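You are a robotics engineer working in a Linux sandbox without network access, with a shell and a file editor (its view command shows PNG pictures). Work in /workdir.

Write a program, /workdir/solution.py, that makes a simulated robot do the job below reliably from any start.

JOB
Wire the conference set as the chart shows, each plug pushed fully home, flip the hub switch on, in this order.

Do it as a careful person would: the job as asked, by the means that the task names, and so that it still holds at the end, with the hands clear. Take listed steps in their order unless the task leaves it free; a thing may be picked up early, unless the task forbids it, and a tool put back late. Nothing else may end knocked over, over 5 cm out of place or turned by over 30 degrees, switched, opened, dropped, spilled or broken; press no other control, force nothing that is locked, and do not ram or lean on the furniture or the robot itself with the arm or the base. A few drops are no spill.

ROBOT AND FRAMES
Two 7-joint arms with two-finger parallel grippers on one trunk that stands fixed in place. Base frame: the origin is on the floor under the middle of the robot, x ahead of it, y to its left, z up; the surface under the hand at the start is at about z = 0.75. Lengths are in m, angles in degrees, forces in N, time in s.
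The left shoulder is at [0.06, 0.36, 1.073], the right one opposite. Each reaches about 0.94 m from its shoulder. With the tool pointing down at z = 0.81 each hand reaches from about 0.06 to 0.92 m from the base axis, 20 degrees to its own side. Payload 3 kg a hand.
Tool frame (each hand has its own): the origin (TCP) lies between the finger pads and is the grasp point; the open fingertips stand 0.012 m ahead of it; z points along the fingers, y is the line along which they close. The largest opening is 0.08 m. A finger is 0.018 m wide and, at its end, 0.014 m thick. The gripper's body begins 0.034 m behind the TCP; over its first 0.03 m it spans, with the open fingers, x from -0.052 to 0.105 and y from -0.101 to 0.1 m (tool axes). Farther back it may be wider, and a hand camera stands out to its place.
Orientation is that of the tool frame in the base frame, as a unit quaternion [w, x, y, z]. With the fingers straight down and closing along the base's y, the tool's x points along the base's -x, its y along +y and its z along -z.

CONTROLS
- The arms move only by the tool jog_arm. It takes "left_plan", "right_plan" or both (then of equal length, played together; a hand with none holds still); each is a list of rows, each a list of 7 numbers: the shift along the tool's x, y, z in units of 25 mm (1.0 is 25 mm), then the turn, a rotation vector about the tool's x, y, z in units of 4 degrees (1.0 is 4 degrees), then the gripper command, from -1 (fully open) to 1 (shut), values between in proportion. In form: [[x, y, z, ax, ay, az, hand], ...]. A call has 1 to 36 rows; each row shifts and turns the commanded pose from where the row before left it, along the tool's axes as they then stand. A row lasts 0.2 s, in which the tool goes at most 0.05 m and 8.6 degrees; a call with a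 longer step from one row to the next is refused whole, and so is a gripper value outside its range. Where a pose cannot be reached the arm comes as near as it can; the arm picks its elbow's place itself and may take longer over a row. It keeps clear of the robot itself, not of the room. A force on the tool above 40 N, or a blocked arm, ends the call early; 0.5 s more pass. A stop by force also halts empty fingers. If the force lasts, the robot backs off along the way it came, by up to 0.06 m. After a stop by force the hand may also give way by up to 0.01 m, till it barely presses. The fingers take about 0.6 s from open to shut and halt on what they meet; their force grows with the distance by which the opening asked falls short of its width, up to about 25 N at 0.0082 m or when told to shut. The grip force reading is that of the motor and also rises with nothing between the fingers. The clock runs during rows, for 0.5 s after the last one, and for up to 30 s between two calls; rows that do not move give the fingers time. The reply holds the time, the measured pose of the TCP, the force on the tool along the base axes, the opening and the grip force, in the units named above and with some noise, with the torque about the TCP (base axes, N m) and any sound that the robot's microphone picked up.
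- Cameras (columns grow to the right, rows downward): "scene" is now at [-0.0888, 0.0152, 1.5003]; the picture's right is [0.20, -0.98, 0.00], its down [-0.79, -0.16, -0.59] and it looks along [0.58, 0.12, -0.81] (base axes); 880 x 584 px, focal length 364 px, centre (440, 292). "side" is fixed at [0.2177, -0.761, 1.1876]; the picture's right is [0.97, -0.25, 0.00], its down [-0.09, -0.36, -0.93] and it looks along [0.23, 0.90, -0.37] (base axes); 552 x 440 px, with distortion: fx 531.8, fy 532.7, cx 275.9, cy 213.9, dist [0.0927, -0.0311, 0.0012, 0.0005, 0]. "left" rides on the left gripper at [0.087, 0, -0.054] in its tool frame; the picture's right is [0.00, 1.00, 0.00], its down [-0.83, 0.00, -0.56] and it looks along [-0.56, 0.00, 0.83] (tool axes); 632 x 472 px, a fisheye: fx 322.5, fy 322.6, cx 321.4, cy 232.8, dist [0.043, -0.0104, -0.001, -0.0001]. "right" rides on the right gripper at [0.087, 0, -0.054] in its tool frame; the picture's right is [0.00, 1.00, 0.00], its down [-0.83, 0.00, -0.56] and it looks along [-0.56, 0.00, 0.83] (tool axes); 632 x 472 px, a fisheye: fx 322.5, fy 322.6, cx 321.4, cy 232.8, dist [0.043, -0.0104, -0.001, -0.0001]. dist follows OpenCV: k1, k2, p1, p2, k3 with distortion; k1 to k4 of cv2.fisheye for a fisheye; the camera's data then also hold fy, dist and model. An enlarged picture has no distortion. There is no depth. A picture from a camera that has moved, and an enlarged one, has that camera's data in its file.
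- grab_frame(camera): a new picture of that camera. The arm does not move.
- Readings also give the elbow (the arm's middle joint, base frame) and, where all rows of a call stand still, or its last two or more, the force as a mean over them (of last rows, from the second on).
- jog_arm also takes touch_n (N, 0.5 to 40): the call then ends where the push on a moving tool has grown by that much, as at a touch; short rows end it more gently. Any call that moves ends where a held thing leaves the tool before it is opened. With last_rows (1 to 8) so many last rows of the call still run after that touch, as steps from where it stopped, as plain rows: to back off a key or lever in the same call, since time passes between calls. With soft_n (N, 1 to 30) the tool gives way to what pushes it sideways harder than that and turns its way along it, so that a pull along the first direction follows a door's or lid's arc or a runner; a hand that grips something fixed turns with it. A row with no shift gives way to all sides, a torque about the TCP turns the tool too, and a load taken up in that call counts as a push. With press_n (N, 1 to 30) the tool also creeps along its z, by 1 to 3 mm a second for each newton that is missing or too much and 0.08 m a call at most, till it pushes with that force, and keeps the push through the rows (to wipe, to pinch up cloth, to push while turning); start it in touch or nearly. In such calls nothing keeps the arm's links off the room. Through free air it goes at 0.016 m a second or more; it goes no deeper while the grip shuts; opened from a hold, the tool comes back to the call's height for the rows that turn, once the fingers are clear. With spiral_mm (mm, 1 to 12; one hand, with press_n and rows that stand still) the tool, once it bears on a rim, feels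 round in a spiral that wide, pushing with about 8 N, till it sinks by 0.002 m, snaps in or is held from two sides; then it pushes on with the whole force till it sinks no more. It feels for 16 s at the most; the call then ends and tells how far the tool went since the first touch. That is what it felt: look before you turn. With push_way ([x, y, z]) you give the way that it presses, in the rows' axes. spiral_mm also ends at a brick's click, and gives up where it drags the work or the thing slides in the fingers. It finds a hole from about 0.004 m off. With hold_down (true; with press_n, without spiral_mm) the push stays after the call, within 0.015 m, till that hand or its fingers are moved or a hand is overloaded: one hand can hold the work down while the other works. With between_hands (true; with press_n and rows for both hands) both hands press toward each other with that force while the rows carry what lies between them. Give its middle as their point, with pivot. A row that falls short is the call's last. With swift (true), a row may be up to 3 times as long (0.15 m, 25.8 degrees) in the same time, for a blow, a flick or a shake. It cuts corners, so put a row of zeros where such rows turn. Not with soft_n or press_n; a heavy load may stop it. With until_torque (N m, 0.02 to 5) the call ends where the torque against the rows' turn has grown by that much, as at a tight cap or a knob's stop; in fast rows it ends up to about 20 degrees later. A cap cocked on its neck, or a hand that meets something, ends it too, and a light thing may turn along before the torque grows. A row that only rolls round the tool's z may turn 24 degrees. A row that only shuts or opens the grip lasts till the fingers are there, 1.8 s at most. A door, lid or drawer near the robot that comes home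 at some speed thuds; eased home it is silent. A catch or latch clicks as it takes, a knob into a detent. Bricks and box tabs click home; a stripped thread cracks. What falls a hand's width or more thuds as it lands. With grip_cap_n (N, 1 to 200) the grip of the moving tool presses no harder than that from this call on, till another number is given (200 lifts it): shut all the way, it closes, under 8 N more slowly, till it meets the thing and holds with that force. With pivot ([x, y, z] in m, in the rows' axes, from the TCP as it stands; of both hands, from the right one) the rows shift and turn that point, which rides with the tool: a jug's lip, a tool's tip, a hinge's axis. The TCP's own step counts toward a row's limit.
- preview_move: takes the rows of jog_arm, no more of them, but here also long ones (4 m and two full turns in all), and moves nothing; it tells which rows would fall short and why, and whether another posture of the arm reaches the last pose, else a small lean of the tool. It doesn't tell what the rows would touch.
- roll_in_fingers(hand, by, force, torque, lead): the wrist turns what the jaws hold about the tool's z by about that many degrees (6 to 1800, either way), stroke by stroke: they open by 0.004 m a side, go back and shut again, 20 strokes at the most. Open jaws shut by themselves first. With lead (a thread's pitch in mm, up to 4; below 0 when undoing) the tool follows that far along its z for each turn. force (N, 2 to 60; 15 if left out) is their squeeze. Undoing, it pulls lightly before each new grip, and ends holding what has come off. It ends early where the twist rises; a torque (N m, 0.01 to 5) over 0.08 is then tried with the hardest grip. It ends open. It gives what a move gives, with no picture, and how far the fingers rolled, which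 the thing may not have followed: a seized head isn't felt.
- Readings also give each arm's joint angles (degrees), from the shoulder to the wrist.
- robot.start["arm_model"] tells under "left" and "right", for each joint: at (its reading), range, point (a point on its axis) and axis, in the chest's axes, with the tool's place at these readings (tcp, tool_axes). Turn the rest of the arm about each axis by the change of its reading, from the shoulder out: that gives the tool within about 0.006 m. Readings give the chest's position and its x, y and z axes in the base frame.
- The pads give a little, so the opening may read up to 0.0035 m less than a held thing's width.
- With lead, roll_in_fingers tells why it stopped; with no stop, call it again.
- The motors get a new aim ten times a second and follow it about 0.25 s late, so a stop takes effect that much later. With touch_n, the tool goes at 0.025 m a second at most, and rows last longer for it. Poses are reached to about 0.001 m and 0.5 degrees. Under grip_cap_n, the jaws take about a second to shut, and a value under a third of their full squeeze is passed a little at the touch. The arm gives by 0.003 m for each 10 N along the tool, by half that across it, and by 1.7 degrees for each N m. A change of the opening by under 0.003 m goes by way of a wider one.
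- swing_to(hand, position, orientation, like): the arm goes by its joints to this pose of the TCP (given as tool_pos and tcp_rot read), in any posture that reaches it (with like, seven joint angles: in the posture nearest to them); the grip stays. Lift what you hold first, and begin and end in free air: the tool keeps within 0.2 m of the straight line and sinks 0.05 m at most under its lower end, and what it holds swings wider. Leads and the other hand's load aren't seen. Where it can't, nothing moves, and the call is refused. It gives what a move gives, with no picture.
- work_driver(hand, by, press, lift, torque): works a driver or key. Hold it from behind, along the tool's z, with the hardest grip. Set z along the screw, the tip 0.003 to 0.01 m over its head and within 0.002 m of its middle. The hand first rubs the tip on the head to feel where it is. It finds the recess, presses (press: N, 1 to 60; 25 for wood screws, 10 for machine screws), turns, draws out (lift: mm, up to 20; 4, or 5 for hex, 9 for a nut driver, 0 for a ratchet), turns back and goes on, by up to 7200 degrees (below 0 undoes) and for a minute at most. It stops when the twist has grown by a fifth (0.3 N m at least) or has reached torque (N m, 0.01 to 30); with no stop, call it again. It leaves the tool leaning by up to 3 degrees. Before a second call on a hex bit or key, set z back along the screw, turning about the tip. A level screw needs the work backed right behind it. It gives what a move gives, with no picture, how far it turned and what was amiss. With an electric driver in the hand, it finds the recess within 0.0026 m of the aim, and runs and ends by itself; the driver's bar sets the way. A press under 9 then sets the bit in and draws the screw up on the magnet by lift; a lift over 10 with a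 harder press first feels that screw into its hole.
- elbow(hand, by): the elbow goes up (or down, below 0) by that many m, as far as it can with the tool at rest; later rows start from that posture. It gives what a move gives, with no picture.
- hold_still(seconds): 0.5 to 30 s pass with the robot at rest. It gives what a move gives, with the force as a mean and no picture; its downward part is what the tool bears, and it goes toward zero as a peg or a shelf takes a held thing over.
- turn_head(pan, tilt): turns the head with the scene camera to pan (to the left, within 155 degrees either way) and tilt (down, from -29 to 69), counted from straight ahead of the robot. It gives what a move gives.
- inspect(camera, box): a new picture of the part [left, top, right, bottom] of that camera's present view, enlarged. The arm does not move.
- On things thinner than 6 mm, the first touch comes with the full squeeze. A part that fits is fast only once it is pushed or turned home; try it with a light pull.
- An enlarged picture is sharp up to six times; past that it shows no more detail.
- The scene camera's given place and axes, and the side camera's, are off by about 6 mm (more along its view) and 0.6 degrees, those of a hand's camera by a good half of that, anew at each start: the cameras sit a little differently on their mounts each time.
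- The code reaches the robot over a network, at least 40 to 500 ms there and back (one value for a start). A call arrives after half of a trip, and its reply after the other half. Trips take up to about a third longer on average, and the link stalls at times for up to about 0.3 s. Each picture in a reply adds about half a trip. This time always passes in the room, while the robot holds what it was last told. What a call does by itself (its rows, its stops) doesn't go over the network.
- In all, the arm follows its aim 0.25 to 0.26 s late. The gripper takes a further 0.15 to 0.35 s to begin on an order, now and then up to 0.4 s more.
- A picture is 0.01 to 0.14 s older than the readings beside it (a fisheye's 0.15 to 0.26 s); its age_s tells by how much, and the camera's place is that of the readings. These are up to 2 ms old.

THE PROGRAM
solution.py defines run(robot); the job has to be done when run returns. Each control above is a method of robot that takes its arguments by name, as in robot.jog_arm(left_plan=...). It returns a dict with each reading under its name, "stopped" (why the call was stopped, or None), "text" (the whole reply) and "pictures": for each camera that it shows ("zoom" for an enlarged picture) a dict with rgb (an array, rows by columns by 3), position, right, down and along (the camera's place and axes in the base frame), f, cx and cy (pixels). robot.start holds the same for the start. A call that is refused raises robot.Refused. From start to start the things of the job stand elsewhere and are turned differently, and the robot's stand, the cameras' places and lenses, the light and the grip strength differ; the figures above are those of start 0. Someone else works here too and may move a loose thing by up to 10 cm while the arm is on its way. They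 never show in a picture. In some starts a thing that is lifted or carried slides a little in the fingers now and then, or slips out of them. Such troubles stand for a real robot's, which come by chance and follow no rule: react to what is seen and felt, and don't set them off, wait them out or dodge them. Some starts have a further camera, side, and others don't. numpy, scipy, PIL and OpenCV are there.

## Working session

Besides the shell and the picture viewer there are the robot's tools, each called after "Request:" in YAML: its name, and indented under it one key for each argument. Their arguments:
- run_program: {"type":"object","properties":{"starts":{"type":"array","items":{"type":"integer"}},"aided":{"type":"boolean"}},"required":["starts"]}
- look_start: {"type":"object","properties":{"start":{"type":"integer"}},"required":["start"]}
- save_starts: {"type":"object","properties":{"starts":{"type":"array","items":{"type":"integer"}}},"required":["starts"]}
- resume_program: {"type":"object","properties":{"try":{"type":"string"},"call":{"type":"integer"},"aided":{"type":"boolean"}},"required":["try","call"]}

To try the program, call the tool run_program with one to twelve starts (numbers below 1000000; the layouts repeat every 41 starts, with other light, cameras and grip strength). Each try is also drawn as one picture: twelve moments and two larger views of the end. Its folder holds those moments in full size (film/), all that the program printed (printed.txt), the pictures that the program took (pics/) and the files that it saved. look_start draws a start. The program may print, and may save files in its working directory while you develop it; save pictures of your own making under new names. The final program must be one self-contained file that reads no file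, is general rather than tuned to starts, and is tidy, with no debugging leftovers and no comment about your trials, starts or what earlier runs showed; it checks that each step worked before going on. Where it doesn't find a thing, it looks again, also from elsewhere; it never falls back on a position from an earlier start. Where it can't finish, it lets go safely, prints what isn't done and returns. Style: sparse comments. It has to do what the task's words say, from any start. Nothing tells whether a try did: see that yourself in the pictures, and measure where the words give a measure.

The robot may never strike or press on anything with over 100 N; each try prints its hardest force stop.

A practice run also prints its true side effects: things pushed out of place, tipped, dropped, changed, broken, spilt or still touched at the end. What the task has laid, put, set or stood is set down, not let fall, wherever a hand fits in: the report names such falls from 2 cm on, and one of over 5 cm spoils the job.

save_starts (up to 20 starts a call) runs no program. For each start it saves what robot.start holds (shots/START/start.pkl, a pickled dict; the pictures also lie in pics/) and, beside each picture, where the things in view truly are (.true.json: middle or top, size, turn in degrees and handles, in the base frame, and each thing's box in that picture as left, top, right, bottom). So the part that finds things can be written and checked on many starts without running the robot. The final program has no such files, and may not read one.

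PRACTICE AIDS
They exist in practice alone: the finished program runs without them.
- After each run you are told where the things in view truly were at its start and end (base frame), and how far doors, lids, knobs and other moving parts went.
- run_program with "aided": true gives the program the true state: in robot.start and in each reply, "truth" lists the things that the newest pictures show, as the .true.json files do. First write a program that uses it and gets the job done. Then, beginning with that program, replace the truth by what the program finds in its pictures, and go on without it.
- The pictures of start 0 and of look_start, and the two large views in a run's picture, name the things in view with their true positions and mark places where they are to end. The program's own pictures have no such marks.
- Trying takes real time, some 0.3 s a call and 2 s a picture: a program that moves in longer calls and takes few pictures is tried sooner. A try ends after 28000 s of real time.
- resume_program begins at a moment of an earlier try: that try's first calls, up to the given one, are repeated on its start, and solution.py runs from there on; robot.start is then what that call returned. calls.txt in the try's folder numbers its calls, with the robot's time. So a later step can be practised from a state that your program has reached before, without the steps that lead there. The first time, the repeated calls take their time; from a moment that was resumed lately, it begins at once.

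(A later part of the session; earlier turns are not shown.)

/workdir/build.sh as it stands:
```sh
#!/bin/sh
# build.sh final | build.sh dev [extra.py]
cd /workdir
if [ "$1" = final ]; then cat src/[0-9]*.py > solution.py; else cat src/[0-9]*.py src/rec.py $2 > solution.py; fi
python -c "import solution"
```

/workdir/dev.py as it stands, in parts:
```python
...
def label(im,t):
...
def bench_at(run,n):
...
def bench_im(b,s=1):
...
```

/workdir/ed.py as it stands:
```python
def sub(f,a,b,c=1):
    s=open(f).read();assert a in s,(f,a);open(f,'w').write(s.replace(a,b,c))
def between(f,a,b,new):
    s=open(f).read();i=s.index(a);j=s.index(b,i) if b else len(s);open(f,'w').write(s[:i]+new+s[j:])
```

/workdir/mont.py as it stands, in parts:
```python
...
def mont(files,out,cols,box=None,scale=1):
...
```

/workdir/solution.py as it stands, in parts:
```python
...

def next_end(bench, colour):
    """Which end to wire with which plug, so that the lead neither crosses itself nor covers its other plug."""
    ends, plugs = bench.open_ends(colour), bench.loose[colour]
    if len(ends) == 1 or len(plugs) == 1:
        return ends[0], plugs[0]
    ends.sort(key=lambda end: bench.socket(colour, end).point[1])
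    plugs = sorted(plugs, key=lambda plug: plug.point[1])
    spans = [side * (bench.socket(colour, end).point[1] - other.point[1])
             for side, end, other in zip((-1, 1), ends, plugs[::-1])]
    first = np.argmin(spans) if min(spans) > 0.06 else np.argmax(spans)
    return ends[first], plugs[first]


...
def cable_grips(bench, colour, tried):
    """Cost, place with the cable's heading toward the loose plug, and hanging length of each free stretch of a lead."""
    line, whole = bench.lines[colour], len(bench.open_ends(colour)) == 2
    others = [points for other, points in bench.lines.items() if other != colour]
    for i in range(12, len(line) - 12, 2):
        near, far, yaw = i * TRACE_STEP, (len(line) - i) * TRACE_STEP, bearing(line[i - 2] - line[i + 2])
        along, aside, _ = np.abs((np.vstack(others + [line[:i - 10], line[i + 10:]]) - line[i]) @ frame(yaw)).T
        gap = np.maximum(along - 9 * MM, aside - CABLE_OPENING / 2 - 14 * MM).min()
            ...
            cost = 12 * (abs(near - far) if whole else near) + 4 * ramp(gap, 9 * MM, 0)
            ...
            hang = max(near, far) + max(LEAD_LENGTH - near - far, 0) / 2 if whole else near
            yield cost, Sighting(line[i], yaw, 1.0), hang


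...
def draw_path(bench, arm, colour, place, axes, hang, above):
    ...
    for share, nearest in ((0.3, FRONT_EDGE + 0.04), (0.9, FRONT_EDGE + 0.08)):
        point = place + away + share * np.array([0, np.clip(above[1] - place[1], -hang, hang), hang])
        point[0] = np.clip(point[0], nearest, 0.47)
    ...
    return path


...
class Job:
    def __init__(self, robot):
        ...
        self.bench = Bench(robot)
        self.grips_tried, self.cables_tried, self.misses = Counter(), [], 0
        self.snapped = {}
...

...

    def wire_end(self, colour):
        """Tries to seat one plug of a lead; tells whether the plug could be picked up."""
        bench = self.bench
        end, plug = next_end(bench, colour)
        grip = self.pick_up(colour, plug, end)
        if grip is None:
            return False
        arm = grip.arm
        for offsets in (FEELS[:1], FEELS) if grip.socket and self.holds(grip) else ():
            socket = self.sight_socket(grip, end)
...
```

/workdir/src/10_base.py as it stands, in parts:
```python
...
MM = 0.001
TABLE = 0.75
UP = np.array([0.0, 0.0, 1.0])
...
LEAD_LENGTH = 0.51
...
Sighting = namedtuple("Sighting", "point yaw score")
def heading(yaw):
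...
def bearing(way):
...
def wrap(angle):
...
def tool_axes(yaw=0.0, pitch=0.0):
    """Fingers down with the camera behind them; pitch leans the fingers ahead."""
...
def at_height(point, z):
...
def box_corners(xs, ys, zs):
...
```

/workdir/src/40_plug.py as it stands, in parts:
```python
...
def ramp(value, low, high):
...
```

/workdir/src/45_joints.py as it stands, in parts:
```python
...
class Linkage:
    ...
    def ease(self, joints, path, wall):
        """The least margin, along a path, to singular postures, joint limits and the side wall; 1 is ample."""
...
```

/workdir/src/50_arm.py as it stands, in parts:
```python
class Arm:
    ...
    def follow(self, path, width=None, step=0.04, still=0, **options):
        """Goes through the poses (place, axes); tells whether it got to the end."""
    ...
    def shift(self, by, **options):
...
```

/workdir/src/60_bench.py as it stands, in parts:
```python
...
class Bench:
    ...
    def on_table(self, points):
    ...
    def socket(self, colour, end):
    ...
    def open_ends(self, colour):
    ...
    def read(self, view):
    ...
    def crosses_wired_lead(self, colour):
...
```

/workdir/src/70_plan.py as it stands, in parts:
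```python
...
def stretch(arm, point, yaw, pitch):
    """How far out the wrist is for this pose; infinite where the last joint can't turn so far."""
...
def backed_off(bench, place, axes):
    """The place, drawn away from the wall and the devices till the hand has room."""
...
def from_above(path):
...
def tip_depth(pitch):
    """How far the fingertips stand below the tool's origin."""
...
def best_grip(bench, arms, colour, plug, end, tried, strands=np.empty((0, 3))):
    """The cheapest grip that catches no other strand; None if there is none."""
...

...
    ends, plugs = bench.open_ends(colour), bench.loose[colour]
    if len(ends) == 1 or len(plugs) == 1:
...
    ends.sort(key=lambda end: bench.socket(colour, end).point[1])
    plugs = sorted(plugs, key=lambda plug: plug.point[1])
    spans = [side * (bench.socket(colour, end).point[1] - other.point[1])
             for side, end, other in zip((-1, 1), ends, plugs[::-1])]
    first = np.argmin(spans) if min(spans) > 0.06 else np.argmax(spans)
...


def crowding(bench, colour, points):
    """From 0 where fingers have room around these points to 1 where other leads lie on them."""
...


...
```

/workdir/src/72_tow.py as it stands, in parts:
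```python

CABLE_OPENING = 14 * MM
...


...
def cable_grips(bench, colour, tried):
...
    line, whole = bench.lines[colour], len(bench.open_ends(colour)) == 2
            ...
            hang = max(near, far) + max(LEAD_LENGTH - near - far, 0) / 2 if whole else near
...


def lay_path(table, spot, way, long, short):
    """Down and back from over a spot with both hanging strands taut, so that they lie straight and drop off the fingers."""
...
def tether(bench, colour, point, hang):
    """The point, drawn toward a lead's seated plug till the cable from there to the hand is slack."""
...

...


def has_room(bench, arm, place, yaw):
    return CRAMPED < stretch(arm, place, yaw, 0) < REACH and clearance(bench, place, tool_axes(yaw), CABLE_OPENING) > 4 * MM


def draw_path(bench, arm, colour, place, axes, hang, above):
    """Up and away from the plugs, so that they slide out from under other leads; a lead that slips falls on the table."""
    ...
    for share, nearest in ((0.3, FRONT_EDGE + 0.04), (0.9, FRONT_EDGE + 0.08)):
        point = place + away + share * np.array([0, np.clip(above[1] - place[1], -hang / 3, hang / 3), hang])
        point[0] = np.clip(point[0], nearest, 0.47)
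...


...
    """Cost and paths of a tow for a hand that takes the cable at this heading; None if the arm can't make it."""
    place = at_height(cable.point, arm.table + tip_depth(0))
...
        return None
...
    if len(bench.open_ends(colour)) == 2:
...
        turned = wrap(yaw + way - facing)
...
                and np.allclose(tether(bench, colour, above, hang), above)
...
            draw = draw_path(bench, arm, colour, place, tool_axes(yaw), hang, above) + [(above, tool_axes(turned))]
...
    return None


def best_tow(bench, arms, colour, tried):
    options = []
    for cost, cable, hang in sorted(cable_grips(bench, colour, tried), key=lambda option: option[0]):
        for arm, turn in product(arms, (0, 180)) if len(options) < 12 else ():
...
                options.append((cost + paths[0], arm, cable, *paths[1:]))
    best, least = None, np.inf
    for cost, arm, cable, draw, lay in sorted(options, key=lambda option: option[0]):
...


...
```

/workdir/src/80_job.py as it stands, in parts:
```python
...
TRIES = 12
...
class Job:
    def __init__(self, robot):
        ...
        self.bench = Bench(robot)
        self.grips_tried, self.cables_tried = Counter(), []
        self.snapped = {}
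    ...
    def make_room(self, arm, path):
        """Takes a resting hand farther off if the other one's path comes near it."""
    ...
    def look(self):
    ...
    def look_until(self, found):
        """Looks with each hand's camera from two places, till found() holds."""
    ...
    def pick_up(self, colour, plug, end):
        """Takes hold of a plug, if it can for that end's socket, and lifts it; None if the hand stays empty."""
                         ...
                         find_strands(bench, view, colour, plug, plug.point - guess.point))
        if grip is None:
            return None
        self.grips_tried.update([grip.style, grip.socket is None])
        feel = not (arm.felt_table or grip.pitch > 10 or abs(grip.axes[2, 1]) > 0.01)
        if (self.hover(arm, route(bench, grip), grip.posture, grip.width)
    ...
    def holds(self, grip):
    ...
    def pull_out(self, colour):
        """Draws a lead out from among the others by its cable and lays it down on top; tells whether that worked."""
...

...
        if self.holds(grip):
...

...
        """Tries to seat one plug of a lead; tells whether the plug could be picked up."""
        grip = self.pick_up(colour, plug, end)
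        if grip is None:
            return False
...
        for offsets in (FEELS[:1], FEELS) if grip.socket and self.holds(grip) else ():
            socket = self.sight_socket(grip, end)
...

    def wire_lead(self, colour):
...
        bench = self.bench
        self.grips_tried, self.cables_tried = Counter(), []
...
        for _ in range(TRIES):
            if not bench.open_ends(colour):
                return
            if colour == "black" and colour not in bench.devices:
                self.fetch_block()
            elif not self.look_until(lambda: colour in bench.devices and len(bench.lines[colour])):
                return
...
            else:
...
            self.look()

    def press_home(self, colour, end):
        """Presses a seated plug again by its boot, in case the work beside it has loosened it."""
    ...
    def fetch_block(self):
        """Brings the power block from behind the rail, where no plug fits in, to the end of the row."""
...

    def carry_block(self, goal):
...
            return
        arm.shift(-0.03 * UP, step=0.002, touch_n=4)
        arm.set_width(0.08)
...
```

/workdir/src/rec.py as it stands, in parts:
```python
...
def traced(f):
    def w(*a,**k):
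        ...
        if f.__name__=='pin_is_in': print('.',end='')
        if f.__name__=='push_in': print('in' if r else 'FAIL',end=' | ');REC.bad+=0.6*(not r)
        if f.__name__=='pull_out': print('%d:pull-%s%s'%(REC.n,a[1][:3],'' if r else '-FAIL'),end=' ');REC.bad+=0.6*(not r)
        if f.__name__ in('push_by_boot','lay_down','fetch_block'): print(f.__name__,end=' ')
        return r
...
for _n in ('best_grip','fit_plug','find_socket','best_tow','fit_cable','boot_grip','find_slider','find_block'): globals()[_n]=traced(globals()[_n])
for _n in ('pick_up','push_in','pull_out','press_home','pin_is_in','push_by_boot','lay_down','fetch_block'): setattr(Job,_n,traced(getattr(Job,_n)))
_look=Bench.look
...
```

View /workdir/v/a.png

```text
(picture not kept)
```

```bash
cd /workdir && python - <<'E'
from ed import *
f='src/72_tow.py'
between(f,'def lay_spots','def has_room','''def lay_spots(bench, colour, landing, ways):
    """Costs, places and headings for laying a lead down, so that there is room where its plugs may land (from the place)."""
    wanted = np.mean([(bench.socket(colour, end) or bench.hub).point[1] for end in bench.open_ends(colour)])
    options = box_corners(np.arange(0.37, 0.511, 0.02), bench.middle + np.arange(-0.4, 0.391, 0.015), ways)
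    spots, ways = options * [1, 1, 0] + TABLE * UP, options[:, 2]
    points = spots[:, None] + landing @ Rotation.from_rotvec(np.outer(-ways, UP), degrees=True).as_matrix()
    crowd, ahead = crowding(bench, colour, points), points[..., 0]
    costs = 4 * (crowd.mean(1) + crowd.max(1)) + 3 * np.abs(points[..., 1].mean(1) - wanted) + np.abs(ways) / 45
    costs += 5 * ramp(ahead.min(1), 0.44, 0.3) ** 2 + 3 * ramp(ahead.max(1) + np.abs(ways) * MM, 0.51, 0.56)
    costs += 10 * ramp(np.abs(points[..., 1] - bench.middle).max(1), 0.38, 0.42)
    return [(costs[i], spots[i], ways[i]) for i in costs.argsort()[:600] if ahead[i].min() > 0.3]


''')
sub(f,'np.clip(above[1] - place[1], -hang, hang)','np.clip(above[1] - place[1], -hang / 3, hang / 3)')
between(f,'def tow_paths','    best, least = None','''def tow_paths(bench, arm, colour, cable, hang, yaw):
    """Cost and paths of a tow for a hand that takes the cable at this heading; None if the arm can't make it."""
    place = at_height(cable.point, arm.table + tip_depth(0))
    if not has_room(bench, arm, place, yaw):
        return None
    facing, ahead, short, landing = cable.yaw, 0.03, hang, LANDING
    if len(bench.open_ends(colour)) == 2:
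        side = np.copysign(1, (place - bench.lines[colour].mean(0)) @ heading(cable.yaw + 90))
        facing, ahead, short = cable.yaw - 90 * side, 0, np.clip(LEAD_LENGTH - hang, 0.06, hang)
        landing = np.vstack([LANDING + [back, left * side, 0]
                             for back, left in ((0, 0.025), (short - hang, -0.045), (short - hang, -0.085))])
    for cost, spot, way in lay_spots(bench, colour, landing, range(-90, 91, 15)):
        turned = wrap(yaw + way - facing)
        above, *lay = lay_path(arm.table, spot - ahead * heading(way), way, hang, short)
        if (bench.on_table(lay[-1] + [0.025, 0, 0]) and abs(turned - yaw) < 175
                and np.allclose(tether(bench, colour, above, hang), above)
                and all(has_room(bench, arm, point, turned) for point in (lay[-1], lay[1], above))):
            draw = draw_path(bench, arm, colour, place, tool_axes(yaw), hang, above) + [(above, tool_axes(turned))]
            return cost + abs(turned - yaw) / 90, draw, [(point, tool_axes(turned)) for point in lay]
    return None


def best_tow(bench, arms, colour, tried):
    options = []
    for cost, cable, hang in sorted(cable_grips(bench, colour, tried), key=lambda option: option[0]):
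        for arm, turn in product(arms, (0, 180)) if len(options) < 12 else ():
            if paths := tow_paths(bench, arm, colour, cable, hang, wrap(cable.yaw + turn)):
                options.append((cost + paths[0], arm, cable, *paths[1:]))
''')
sub(f,'''    """Cost, place with the cable's heading toward the loose plug, and hanging length of each free stretch of a lead."""''',
'''    """Cost, place with its heading toward the plug that would hang lowest, and that plug's drop, for each free stretch."""''')
sub(f,'yield cost, Sighting(line[i], yaw, 1.0), hang','yield cost, Sighting(line[i], yaw + 180 * (whole and far > near), 1.0), hang')
sub(f,'CABLE_OPENING = 14 * MM\n','''CABLE_OPENING = 14 * MM
# Where a lowered plug comes to lie, from the place where it first touches the table.
LANDING = box_corners((-0.055, -0.04, -0.025), (-0.01, 0.01), [0])
''')
open(f,'a').write('''

def hoist_paths(bench, grip):
    """Paths that lift a lead clear of the others by a held plug, and that lower it into a loop on top of them."""
    arm, axes = grip.arm, tool_axes(0, grip.pitch)
    _, spot, _ = lay_spots(bench, grip.colour, np.vstack([LANDING + [0, left, 0] for left in (-0.02, 0.02)]), [0])[0]
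    spot, top = at_height(spot, arm.table), LEAD_LENGTH + 0.03
    side = np.copysign(1, (grip.socket or bench.hub).point[1] - spot[1])
    draw = [np.array([0.44, arm.aim[1], arm.table + top / 2]), spot + [0.05, 0, top]]
    lay = spot + [(0.05, 0, top - 0.04), (-0.08, 0, top - 0.19), (-0.08, 0.09 * side, top - 0.3), (0, 0.11 * side, 0.08)]
    return [[(backed_off(bench, np.maximum(point, [0.39, -1, 0]), axes), axes) for point in path] for path in (draw, lay)]
''')
f='src/70_plan.py'
between(f,'def next_end','def crowding','''def pairings(bench, colour):
    """The open ends with their plugs, best first, so that the lead neither crosses itself nor covers its other plug."""
    ends, plugs = bench.open_ends(colour), bench.loose[colour]
    if len(ends) == 1 or len(plugs) == 1:
        return [(end, plugs[0]) for end in ends]
    ends.sort(key=lambda end: bench.socket(colour, end).point[1])
    plugs = sorted(plugs, key=lambda plug: plug.point[1])
    spans = [side * (bench.socket(colour, end).point[1] - other.point[1])
             for side, end, other in zip((-1, 1), ends, plugs[::-1])]
    first = np.argmin(spans) if min(spans) > 0.06 else np.argmax(spans)
    return [(ends[i], plugs[i]) for i in (first, 1 - first)]


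''')
f='src/80_job.py'
sub(f,'self.grips_tried, self.cables_tried, self.misses = Counter(), [], 0','self.grips_tried, self.cables_tried = Counter(), []')
sub(f,'''        if grip is None:
            self.misses += 1
            return None
''','''        if grip is None:
            return None
''')
sub(f,'''    def wire_end(self, colour):
        """Tries to seat one plug of a lead; tells whether the plug could be picked up."""
        bench = self.bench
        end, plug = next_end(bench, colour)
        grip = self.pick_up(colour, plug, end)
        if grip is None:
            return False
        arm = grip.arm
''','''    def hoist(self, grip):
        draw, lay = hoist_paths(self.bench, grip)
        self.make_room(self.other(grip.arm), draw + lay)
        hangs_free = grip.arm.follow(draw, step=0.005, touch_n=4)
        if self.holds(grip):
            grip.arm.follow(lay if hangs_free else lay[-1:], step=0.012)

    def wire_end(self, colour, end, plug, buried):
        """Tries to seat one plug of a lead; tells whether the plug could be picked up."""
        grip = self.pick_up(colour, plug, end)
        if grip is None:
            return False
        bench, arm = self.bench, grip.arm
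        if buried and self.holds(grip):
            self.hoist(grip)
''')
between(f,'    def wire_lead','    def press_home','''    def wire_lead(self, colour):
        """A lead that lies under a wired one, or whose plugs can't be picked up twice running, is pulled out first."""
        bench = self.bench
        self.grips_tried, self.cables_tried = Counter(), []
        buried = len(bench.open_ends(colour)) == 2 and bench.crosses_wired_lead(colour)
        misses = 2 * buried
        for _ in range(TRIES):
            if not bench.open_ends(colour):
                return
            if colour == "black" and colour not in bench.devices:
                self.fetch_block()
            elif not self.look_until(lambda: colour in bench.devices and len(bench.lines[colour])):
                return
            elif (self.wire_end(colour, *pairings(bench, colour)[-misses], buried) if misses < 2 and bench.loose[colour]
                  else self.pull_out(colour)):
                misses, buried = 0, False
            else:
                misses = (misses + 1) % 4
            self.look()

''')
between(f,'    def carry_block','        arm.shift(-0.03 * UP, step=0.002, touch_n=4)','''    def carry_block(self, goal):
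        arm, axes, height = self.arms[0], tool_axes(0, -12), goal[2] + 0.06
        if not arm.follow([(at_height(arm.aim, height), arm.aim_axes), (at_height(goal + [0.19, 0, 0], height), axes),
                           (at_height(goal, height), axes), (goal + 0.01 * UP, axes)], step=0.012) and arm.opening < 0.06:
            return
''')
E
sed -n '/def carry_block/,/def finish/p' src/80_job.py; cat src/e5.py | sed -n 1,50p | cut -c1-170
```

```text
    def carry_block(self, goal):
        arm, axes, height = self.arms[0], tool_axes(0, -12), goal[2] + 0.06
        if not arm.follow([(at_height(arm.aim, height), arm.aim_axes), (at_height(goal + [0.19, 0, 0], height), axes),
                           (at_height(goal, height), axes), (goal + 0.01 * UP, axes)], step=0.012) and arm.opening < 0.06:
            return
        arm.shift(-0.03 * UP, step=0.002, touch_n=4)
        arm.set_width(0.08)
        # Held by its front, the block slides into the row without the hand meeting the camera beside it.
        arm.go(arm.position - [0.036, 0, 0.006], tool_axes(0, 12), step=0.01)
        arm.set_width(0)
        arm.go([self.bench.devices.get("white", self.bench.hub).point[0], *arm.aim[1:]], step=0.005)
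        arm.set_width(0.08)
        arm.shift([-0.03, 0, 0.03], step=0.02)

    def finish(self):
def run(robot):
    robot=Rec(robot)
    A={h:Arm(robot,h) for h in ('left','right')}
    try: main(robot,A)
    finally: robot.dump(mounts={h:a.mount for h,a in A.items()})
def park(a):
    a.follow([(at_height(a.aim,max(a.aim[2],0.86)),a.aim_axes),(np.array([0.45,0.35*a.sign,1.2]),tool_axes())],width=0.03,still=1,step=0.048)
def block(robot,a,b,hub):
    def see(b):
        p=at_height(b.point+[-0.03,0,0],0.93);p[1]=hub+0.35
        a.go(p,tool_axes(),width=0.08,still=1);robot.tag='block'
        b=find_block(a.look(b.point,0.11),b.point,0.06,b.yaw+np.arange(-40,41,5));print(b);return b
    a.go([0.55,hub+0.35,1.0]);b=see(b)
    if b.point[1]<hub+0.335:
        R=tool_axes(-90,15);ext=0.038*np.cos(np.radians(b.yaw))+0.044*abs(np.sin(np.radians(b.yaw)))
        p=b.point+[0.004,-ext-0.010,0]
        a.go(b.point+[0,0.03,0.08],R,width=0.0);print(a.joints,a.reply['left_elbow'])
        t=a.reply['clock'];a.reply=robot.elbow(hand='left',by=0.1);say(a,'elbow %.1f'%t);print(a.joints,a.reply['left_elbow'])
        a.go(b.point+[0.004,-0.01,0.022])
        a.follow([(p+[0,0,0.022],R),(p+[0,0,0.002],R)],touch_n=5,step=0.005);say(a,'hook');print(a.joints,a.reply['left_elbow'])
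        robot.tag='scene';robot.grab_frame(camera='scene')
        for i in range(4):
            a.shift([0,(hub+0.31-p[1])/4,0],step=0.005);say(a,'drag')
        print(a.joints,a.reply['left_elbow'])
        a.follow([(a.position+[0,-0.004,0],R),(a.position+[0,0,0.07],R)]);b=see(b._replace(point=b.point+[0,0.04,0]))
def main(robot,A):
    robot.turn_head(pan=3,tilt=52)
    for a in A.values():
        park(a);robot.tag='cal';a.calibrate()
    robot.tag='whole';whole=View(robot.grab_frame(camera='scene')['pictures']['scene']);T=robot.truth
    hub=[t for t in T if t['name']=='hub switch'][0]['centre'][1]+0.054
    robot.tag='scene';v=View(zoom(robot,'scene',whole,whole.project(np.array([[x,y+hub,0.76] for x in (0.33,0.68) for y in (-0.47,0.47)]))))
    for a in A.values():
        robot.tag='survey';a.look(np.array([0.48,hub+0.2*a.sign,0.756]),0.27)
    for c in ['black','white','green']:
        k=KINDS[c]
        P=sorted([t for t in T if t['name']==c+' plug'],key=lambda t:-t['centre'][1])
        for t in {'black':P[:1],'white':P,'green':P[1:]}[c]:
            p=np.array(t['centre']);yaw=wrap(t['yaw']+90)
            if abs(yaw)>90: yaw=wrap(yaw+180)
            a=A['left' if c!='green' else 'right']
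            pitch={'black':0,'white':8,'green':16}[c]
            if c=='green': park(A['left'])
            g=at_height(p-0.005*heading(yaw),0.764);R=tool_axes(yaw,pitch)
            a.go(g+[0,0,0.08]-0.015*heading(yaw),tool_axes(yaw,0),width=(k.width+7)*MM,still=1,step=0.048);robot.tag='hover '+c;a.look(p,0.075)
            if a.reply['stopped'] or 'leant' in a.reply['text']: say(a,c)
            if c=='green':
                a.go(g+[0,0,0.02],R,still=1);say(a,c);print(a.joints,np.degrees(Rotation.from_matrix(a.axes.T@R).as_rotvec()).round(1))
    b=find_block(whole,np.array([0.72,0.38,0.806]),0.17,np.arange(-60,61,5))
    if b.point[0]>0.7: block(robot,A['left'],b,hub)
```

```bash
cd /workdir && cat > t7.py <<'E'
exec(open('t2.py').read().split("if __name__")[0])
ims=[]
for run,n,c in (('022',128,'white'),('022',153,'white'),('022',241,'blue'),('022',128,'blue'),('022',47,'blue'),('022',189,'white'),('022',224,'green'),('018',9999,'blue')):
    b=bench_at(run,n);t=time.time();tow=best_tow(b,arms,c,[])
    im,px=bench_im(b,0.9)
    cv2.polylines(im,[px(b.lines[c])],False,(255,0,255),1)
    print(run,n,c,'%.1fs'%(time.time()-t),len(list(cable_grips(b,c,[]))),tow and (tow.arm.side,[(*(p*1000).round().astype(int).tolist(),round(bearing(-a[:,0]))) for p,a in tow.draw+tow.lay[1:2]+tow.lay[-1:]]))
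    if tow:
        cv2.polylines(im,[px(np.array([p for p,_ in tow.draw]))],False,(255,255,0),1);cv2.polylines(im,[px(np.array([p for p,_ in tow.lay]))],False,(0,255,255),2)
    elif b.loose[c]:
        for end,plug in pairings(b,c):
            g=best_grip(b,arms,c,plug,end,Counter())
            if g:
                g.arm.aim=g.place;d,l=hoist_paths(b,g);print(g.arm.side,g.pitch,[(p*1000).round() for p,_ in d+l],g.arm.linkage.ease(g.posture,from_above(d+l),b.wall))
                cv2.polylines(im,[px(np.array([p for p,_ in d+l]))],False,(0,255,0),2)
    ims.append(label(im,(run,n,c)))
mont(ims,'v/a.png',3)
E
python t7.py
```

```text
022 128 white 0.7s 24 ('left', [(256, -11, 762, -119), (292, -24, 846, -119), (332, -80, 1014, -119), (510, -131, 1083, -90), (460, -131, 998, -90), (253, -131, 808, -90)])
022 153 white 0.6s 13 ('left', [(262, -28, 762, 29), (292, -18, 862, 29), (332, -80, 1062, 29), (470, -131, 1136, 30), (393, 4, 946, 30), (315, 138, 799, 30)])
022 241 blue 0.9s 7 ('left', [(485, 345, 762, -25), (470, 380, 867, -25), (470, 310, 1077, -25), (370, -295, 1153, 15), (321, -112, 928, 15), (285, 22, 796, 15)])
022 128 blue 0.4s 10 ('left', [(495, 339, 762, -37), (470, 373, 870, -37), (470, 301, 1086, -37), (510, -161, 1163, 30), (405, 21, 918, 30), (341, 132, 794, 30)])
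022 47 blue 0.5s 7 ('right', [(278, 177, 762, 104), (292, 145, 843, 104), (332, 92, 1003, 104), (510, -71, 1070, 90), (485, -71, 1010, 90), (266, -71, 810, 90)])
022 189 white 0.6s 14 ('left', [(297, 75, 762, 53), (292, 72, 780, 53), (332, 84, 816, 53), (480, 260, 863, 0), (480, 260, 828, 0), (441, 260, 778, 0)])
022 224 green 0.6s 14 ('left', [(410, -210, 762, -1), (398, -202, 780, -1), (398, -190, 816, -1), (480, -55, 863, 0), (480, -55, 828, 0), (441, -55, 778, 0)])
018 9999 blue 0.0s 0 None
right 25 [array([ 440.,  115., 1020.]), array([ 560.,  -80., 1290.]), array([ 560.,  -80., 1250.]), array([ 430.,  -80., 1100.]), array([430.,  10., 990.]), array([510.,  30., 830.])] -0.4598027349243792
right 0 [array([ 440.,  172., 1020.]), array([ 560.,  -80., 1290.]), array([ 560.,  -80., 1250.]), array([ 430.,  -80., 1100.]), array([430.,  10., 990.]), array([510.,  30., 830.])] 0.9470516226203208
```

View /workdir/v/a.png

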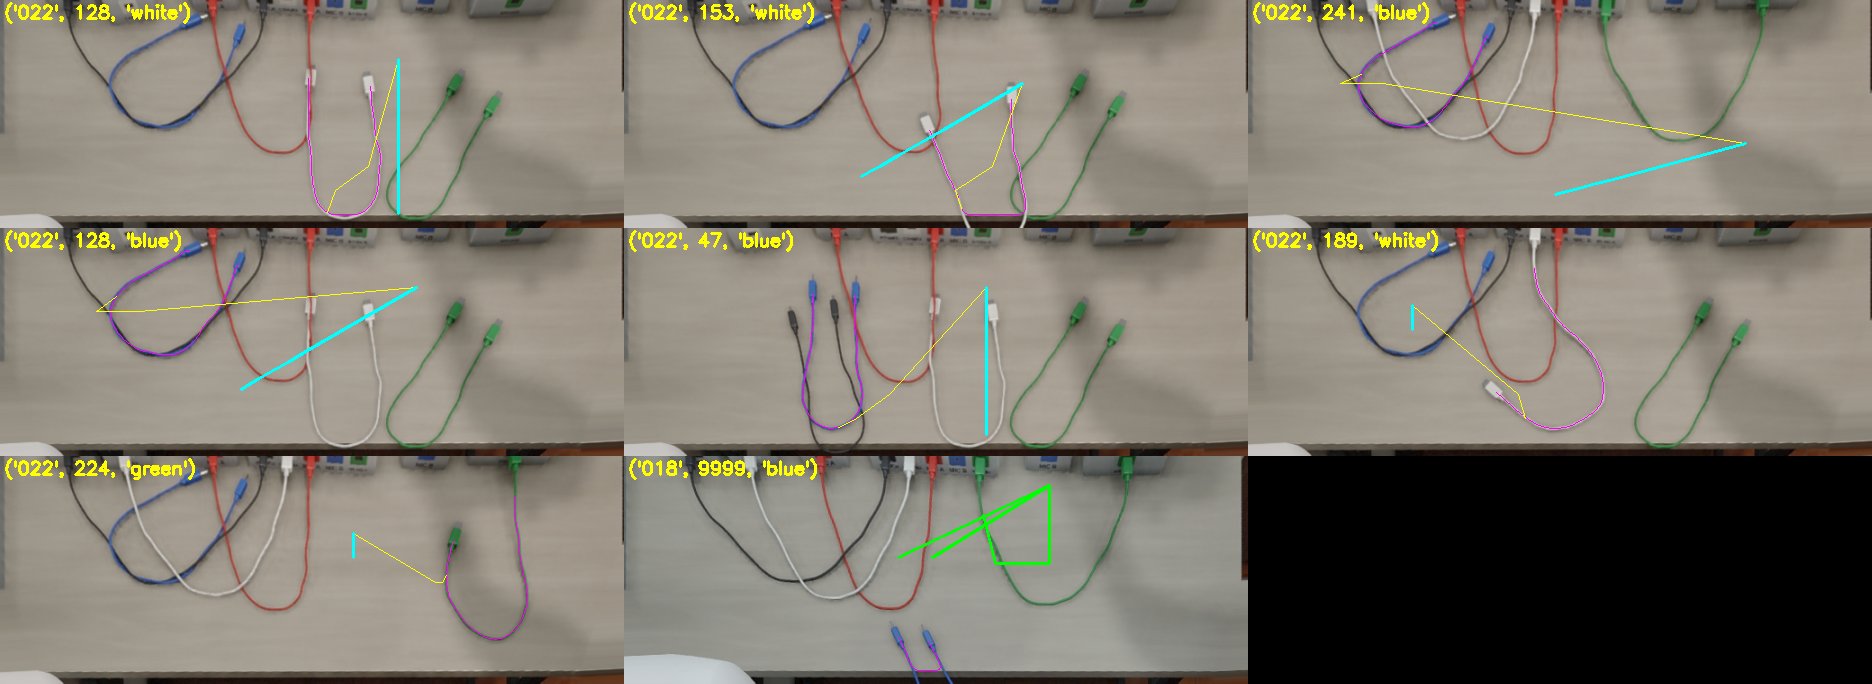

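```bash
cd /workdir && python - <<'E'
from ed import *
sub('src/rec.py',"in('push_by_boot','lay_down','fetch_block')","in('push_by_boot','lay_down','fetch_block','hoist')")
sub('src/rec.py',"'lay_down','fetch_block'): setattr","'lay_down','fetch_block','hoist'): setattr")
sub('src/rec.py',"REC.bad+=0.6*(not r)\n        if f.__name__ in","REC.bad+=0.3*(not r)\n        if f.__name__ in")
E
./build.sh dev
```

```text
(no output)
```

Request:
run_program:
  starts: [45]
  aided: true

```text
start 45: the program ran to its end; ended at 678 s after 371 calls; force stops 7, the hardest at 40 N; side effects: none; picture: runs/023_start45/film.png
truly, at the start (base frame, m): black lead middle [0.324, 0.32, 0.752]; black plug middle [0.441, 0.396, 0.756], turned -72.0 degrees; black plug middle [0.464, 0.328, 0.756], turned -72.0 degrees; white lead middle [0.37, -0.131, 0.752]; white plug middle [0.507, -0.085, 0.755], turned -85.0 degrees; white plug middle [0.501, -0.155, 0.755], turned -88.0 degrees; red lead middle [0.345, -0.03, 0.752]; red plug middle [0.473, 0.027, 0.756], turned -78.0 degrees; red plug middle [0.486, -0.04, 0.756], turned -82.0 degrees; blue lead middle [0.382, 0.172, 0.752]; blue plug middle [0.514, 0.224, 0.756], turned -83.0 degrees; blue plug middle [0.522, 0.152, 0.756], turned -83.0 degrees; green lead middle [0.299, -0.299, 0.752]; green plug middle [0.437, -0.272, 0.756], turned -94.0 degrees; green plug middle [0.433, -0.344, 0.756], turned -94.0 degrees; hub switch middle [0.613, -0.033, 0.814], slid to 0.0 (shut 0.0, open 0.012)
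truly, at the end (base frame, m): black lead middle [0.324, 0.32, 0.752]; black plug middle [0.441, 0.396, 0.756], turned -72.0 degrees; black plug middle [0.464, 0.328, 0.756], turned -72.0 degrees; white lead middle [0.45, 0.181, 0.764]; white plug middle [0.579, 0.298, 0.782], turned -90.0 degrees; white plug middle [0.569, 0.057, 0.781], turned -87.0 degrees; red lead middle [0.445, 0.109, 0.763]; red plug middle [0.58, 0.198, 0.782], turned -87.0 degrees; red plug middle [0.575, 0.02, 0.782], turned -86.0 degrees; blue lead middle [0.444, -0.092, 0.764]; blue plug middle [0.577, -0.018, 0.782], turned -87.0 degrees; blue plug middle [0.581, -0.161, 0.782], turned -89.0 degrees; green lead middle [0.45, -0.171, 0.763]; green plug middle [0.579, -0.056, 0.782], turned -86.0 degrees; green plug middle [0.577, -0.289, 0.782], turned -93.0 degrees; hub switch middle [0.627, -0.031, 0.814], slid to 0.0 (shut 0.0, open 0.012)
truly, parts that move: hub switch slides from 0 (shut) to 12 (open) mm: 0 at the start, 0 to 0 on the way, 0 at the end
19:red in | 37:red in | [STOP 52 fetch_block he force on the tool passed its limit at 40 N] fetch_block fetch_block fetch_block [STOP 81 fetch_block he force on the tool passed its limit at 40 N] fetch_block [STOP 91 fetch_block he force on the tool passed its limit at 40 N] fetch_block fetch_block fetch_block [STOP 122 fetch_block he force on the tool passed its limit at 40 N] fetch_block [STOP 131 fetch_block he force on the tool passed its limit at 40 N] fetch_block fetch_block fetch_block fetch_block 179:whi in | 199:whi .in | push_by_boot 226:gre in | 242:gre- 252:gre~relay lay_down 267:gre in | 294:pull-blu 305:blu in | 323:blu .in | push_by_boot [RESNAP 351 blue] [STOP 361 fetch_block he force on the tool passed its limit at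 40 N] fetch_block [STOP 371 fetch_block he force on the tool passed its limit at 40 N] ABORT
clock 678.1 calls 371
```

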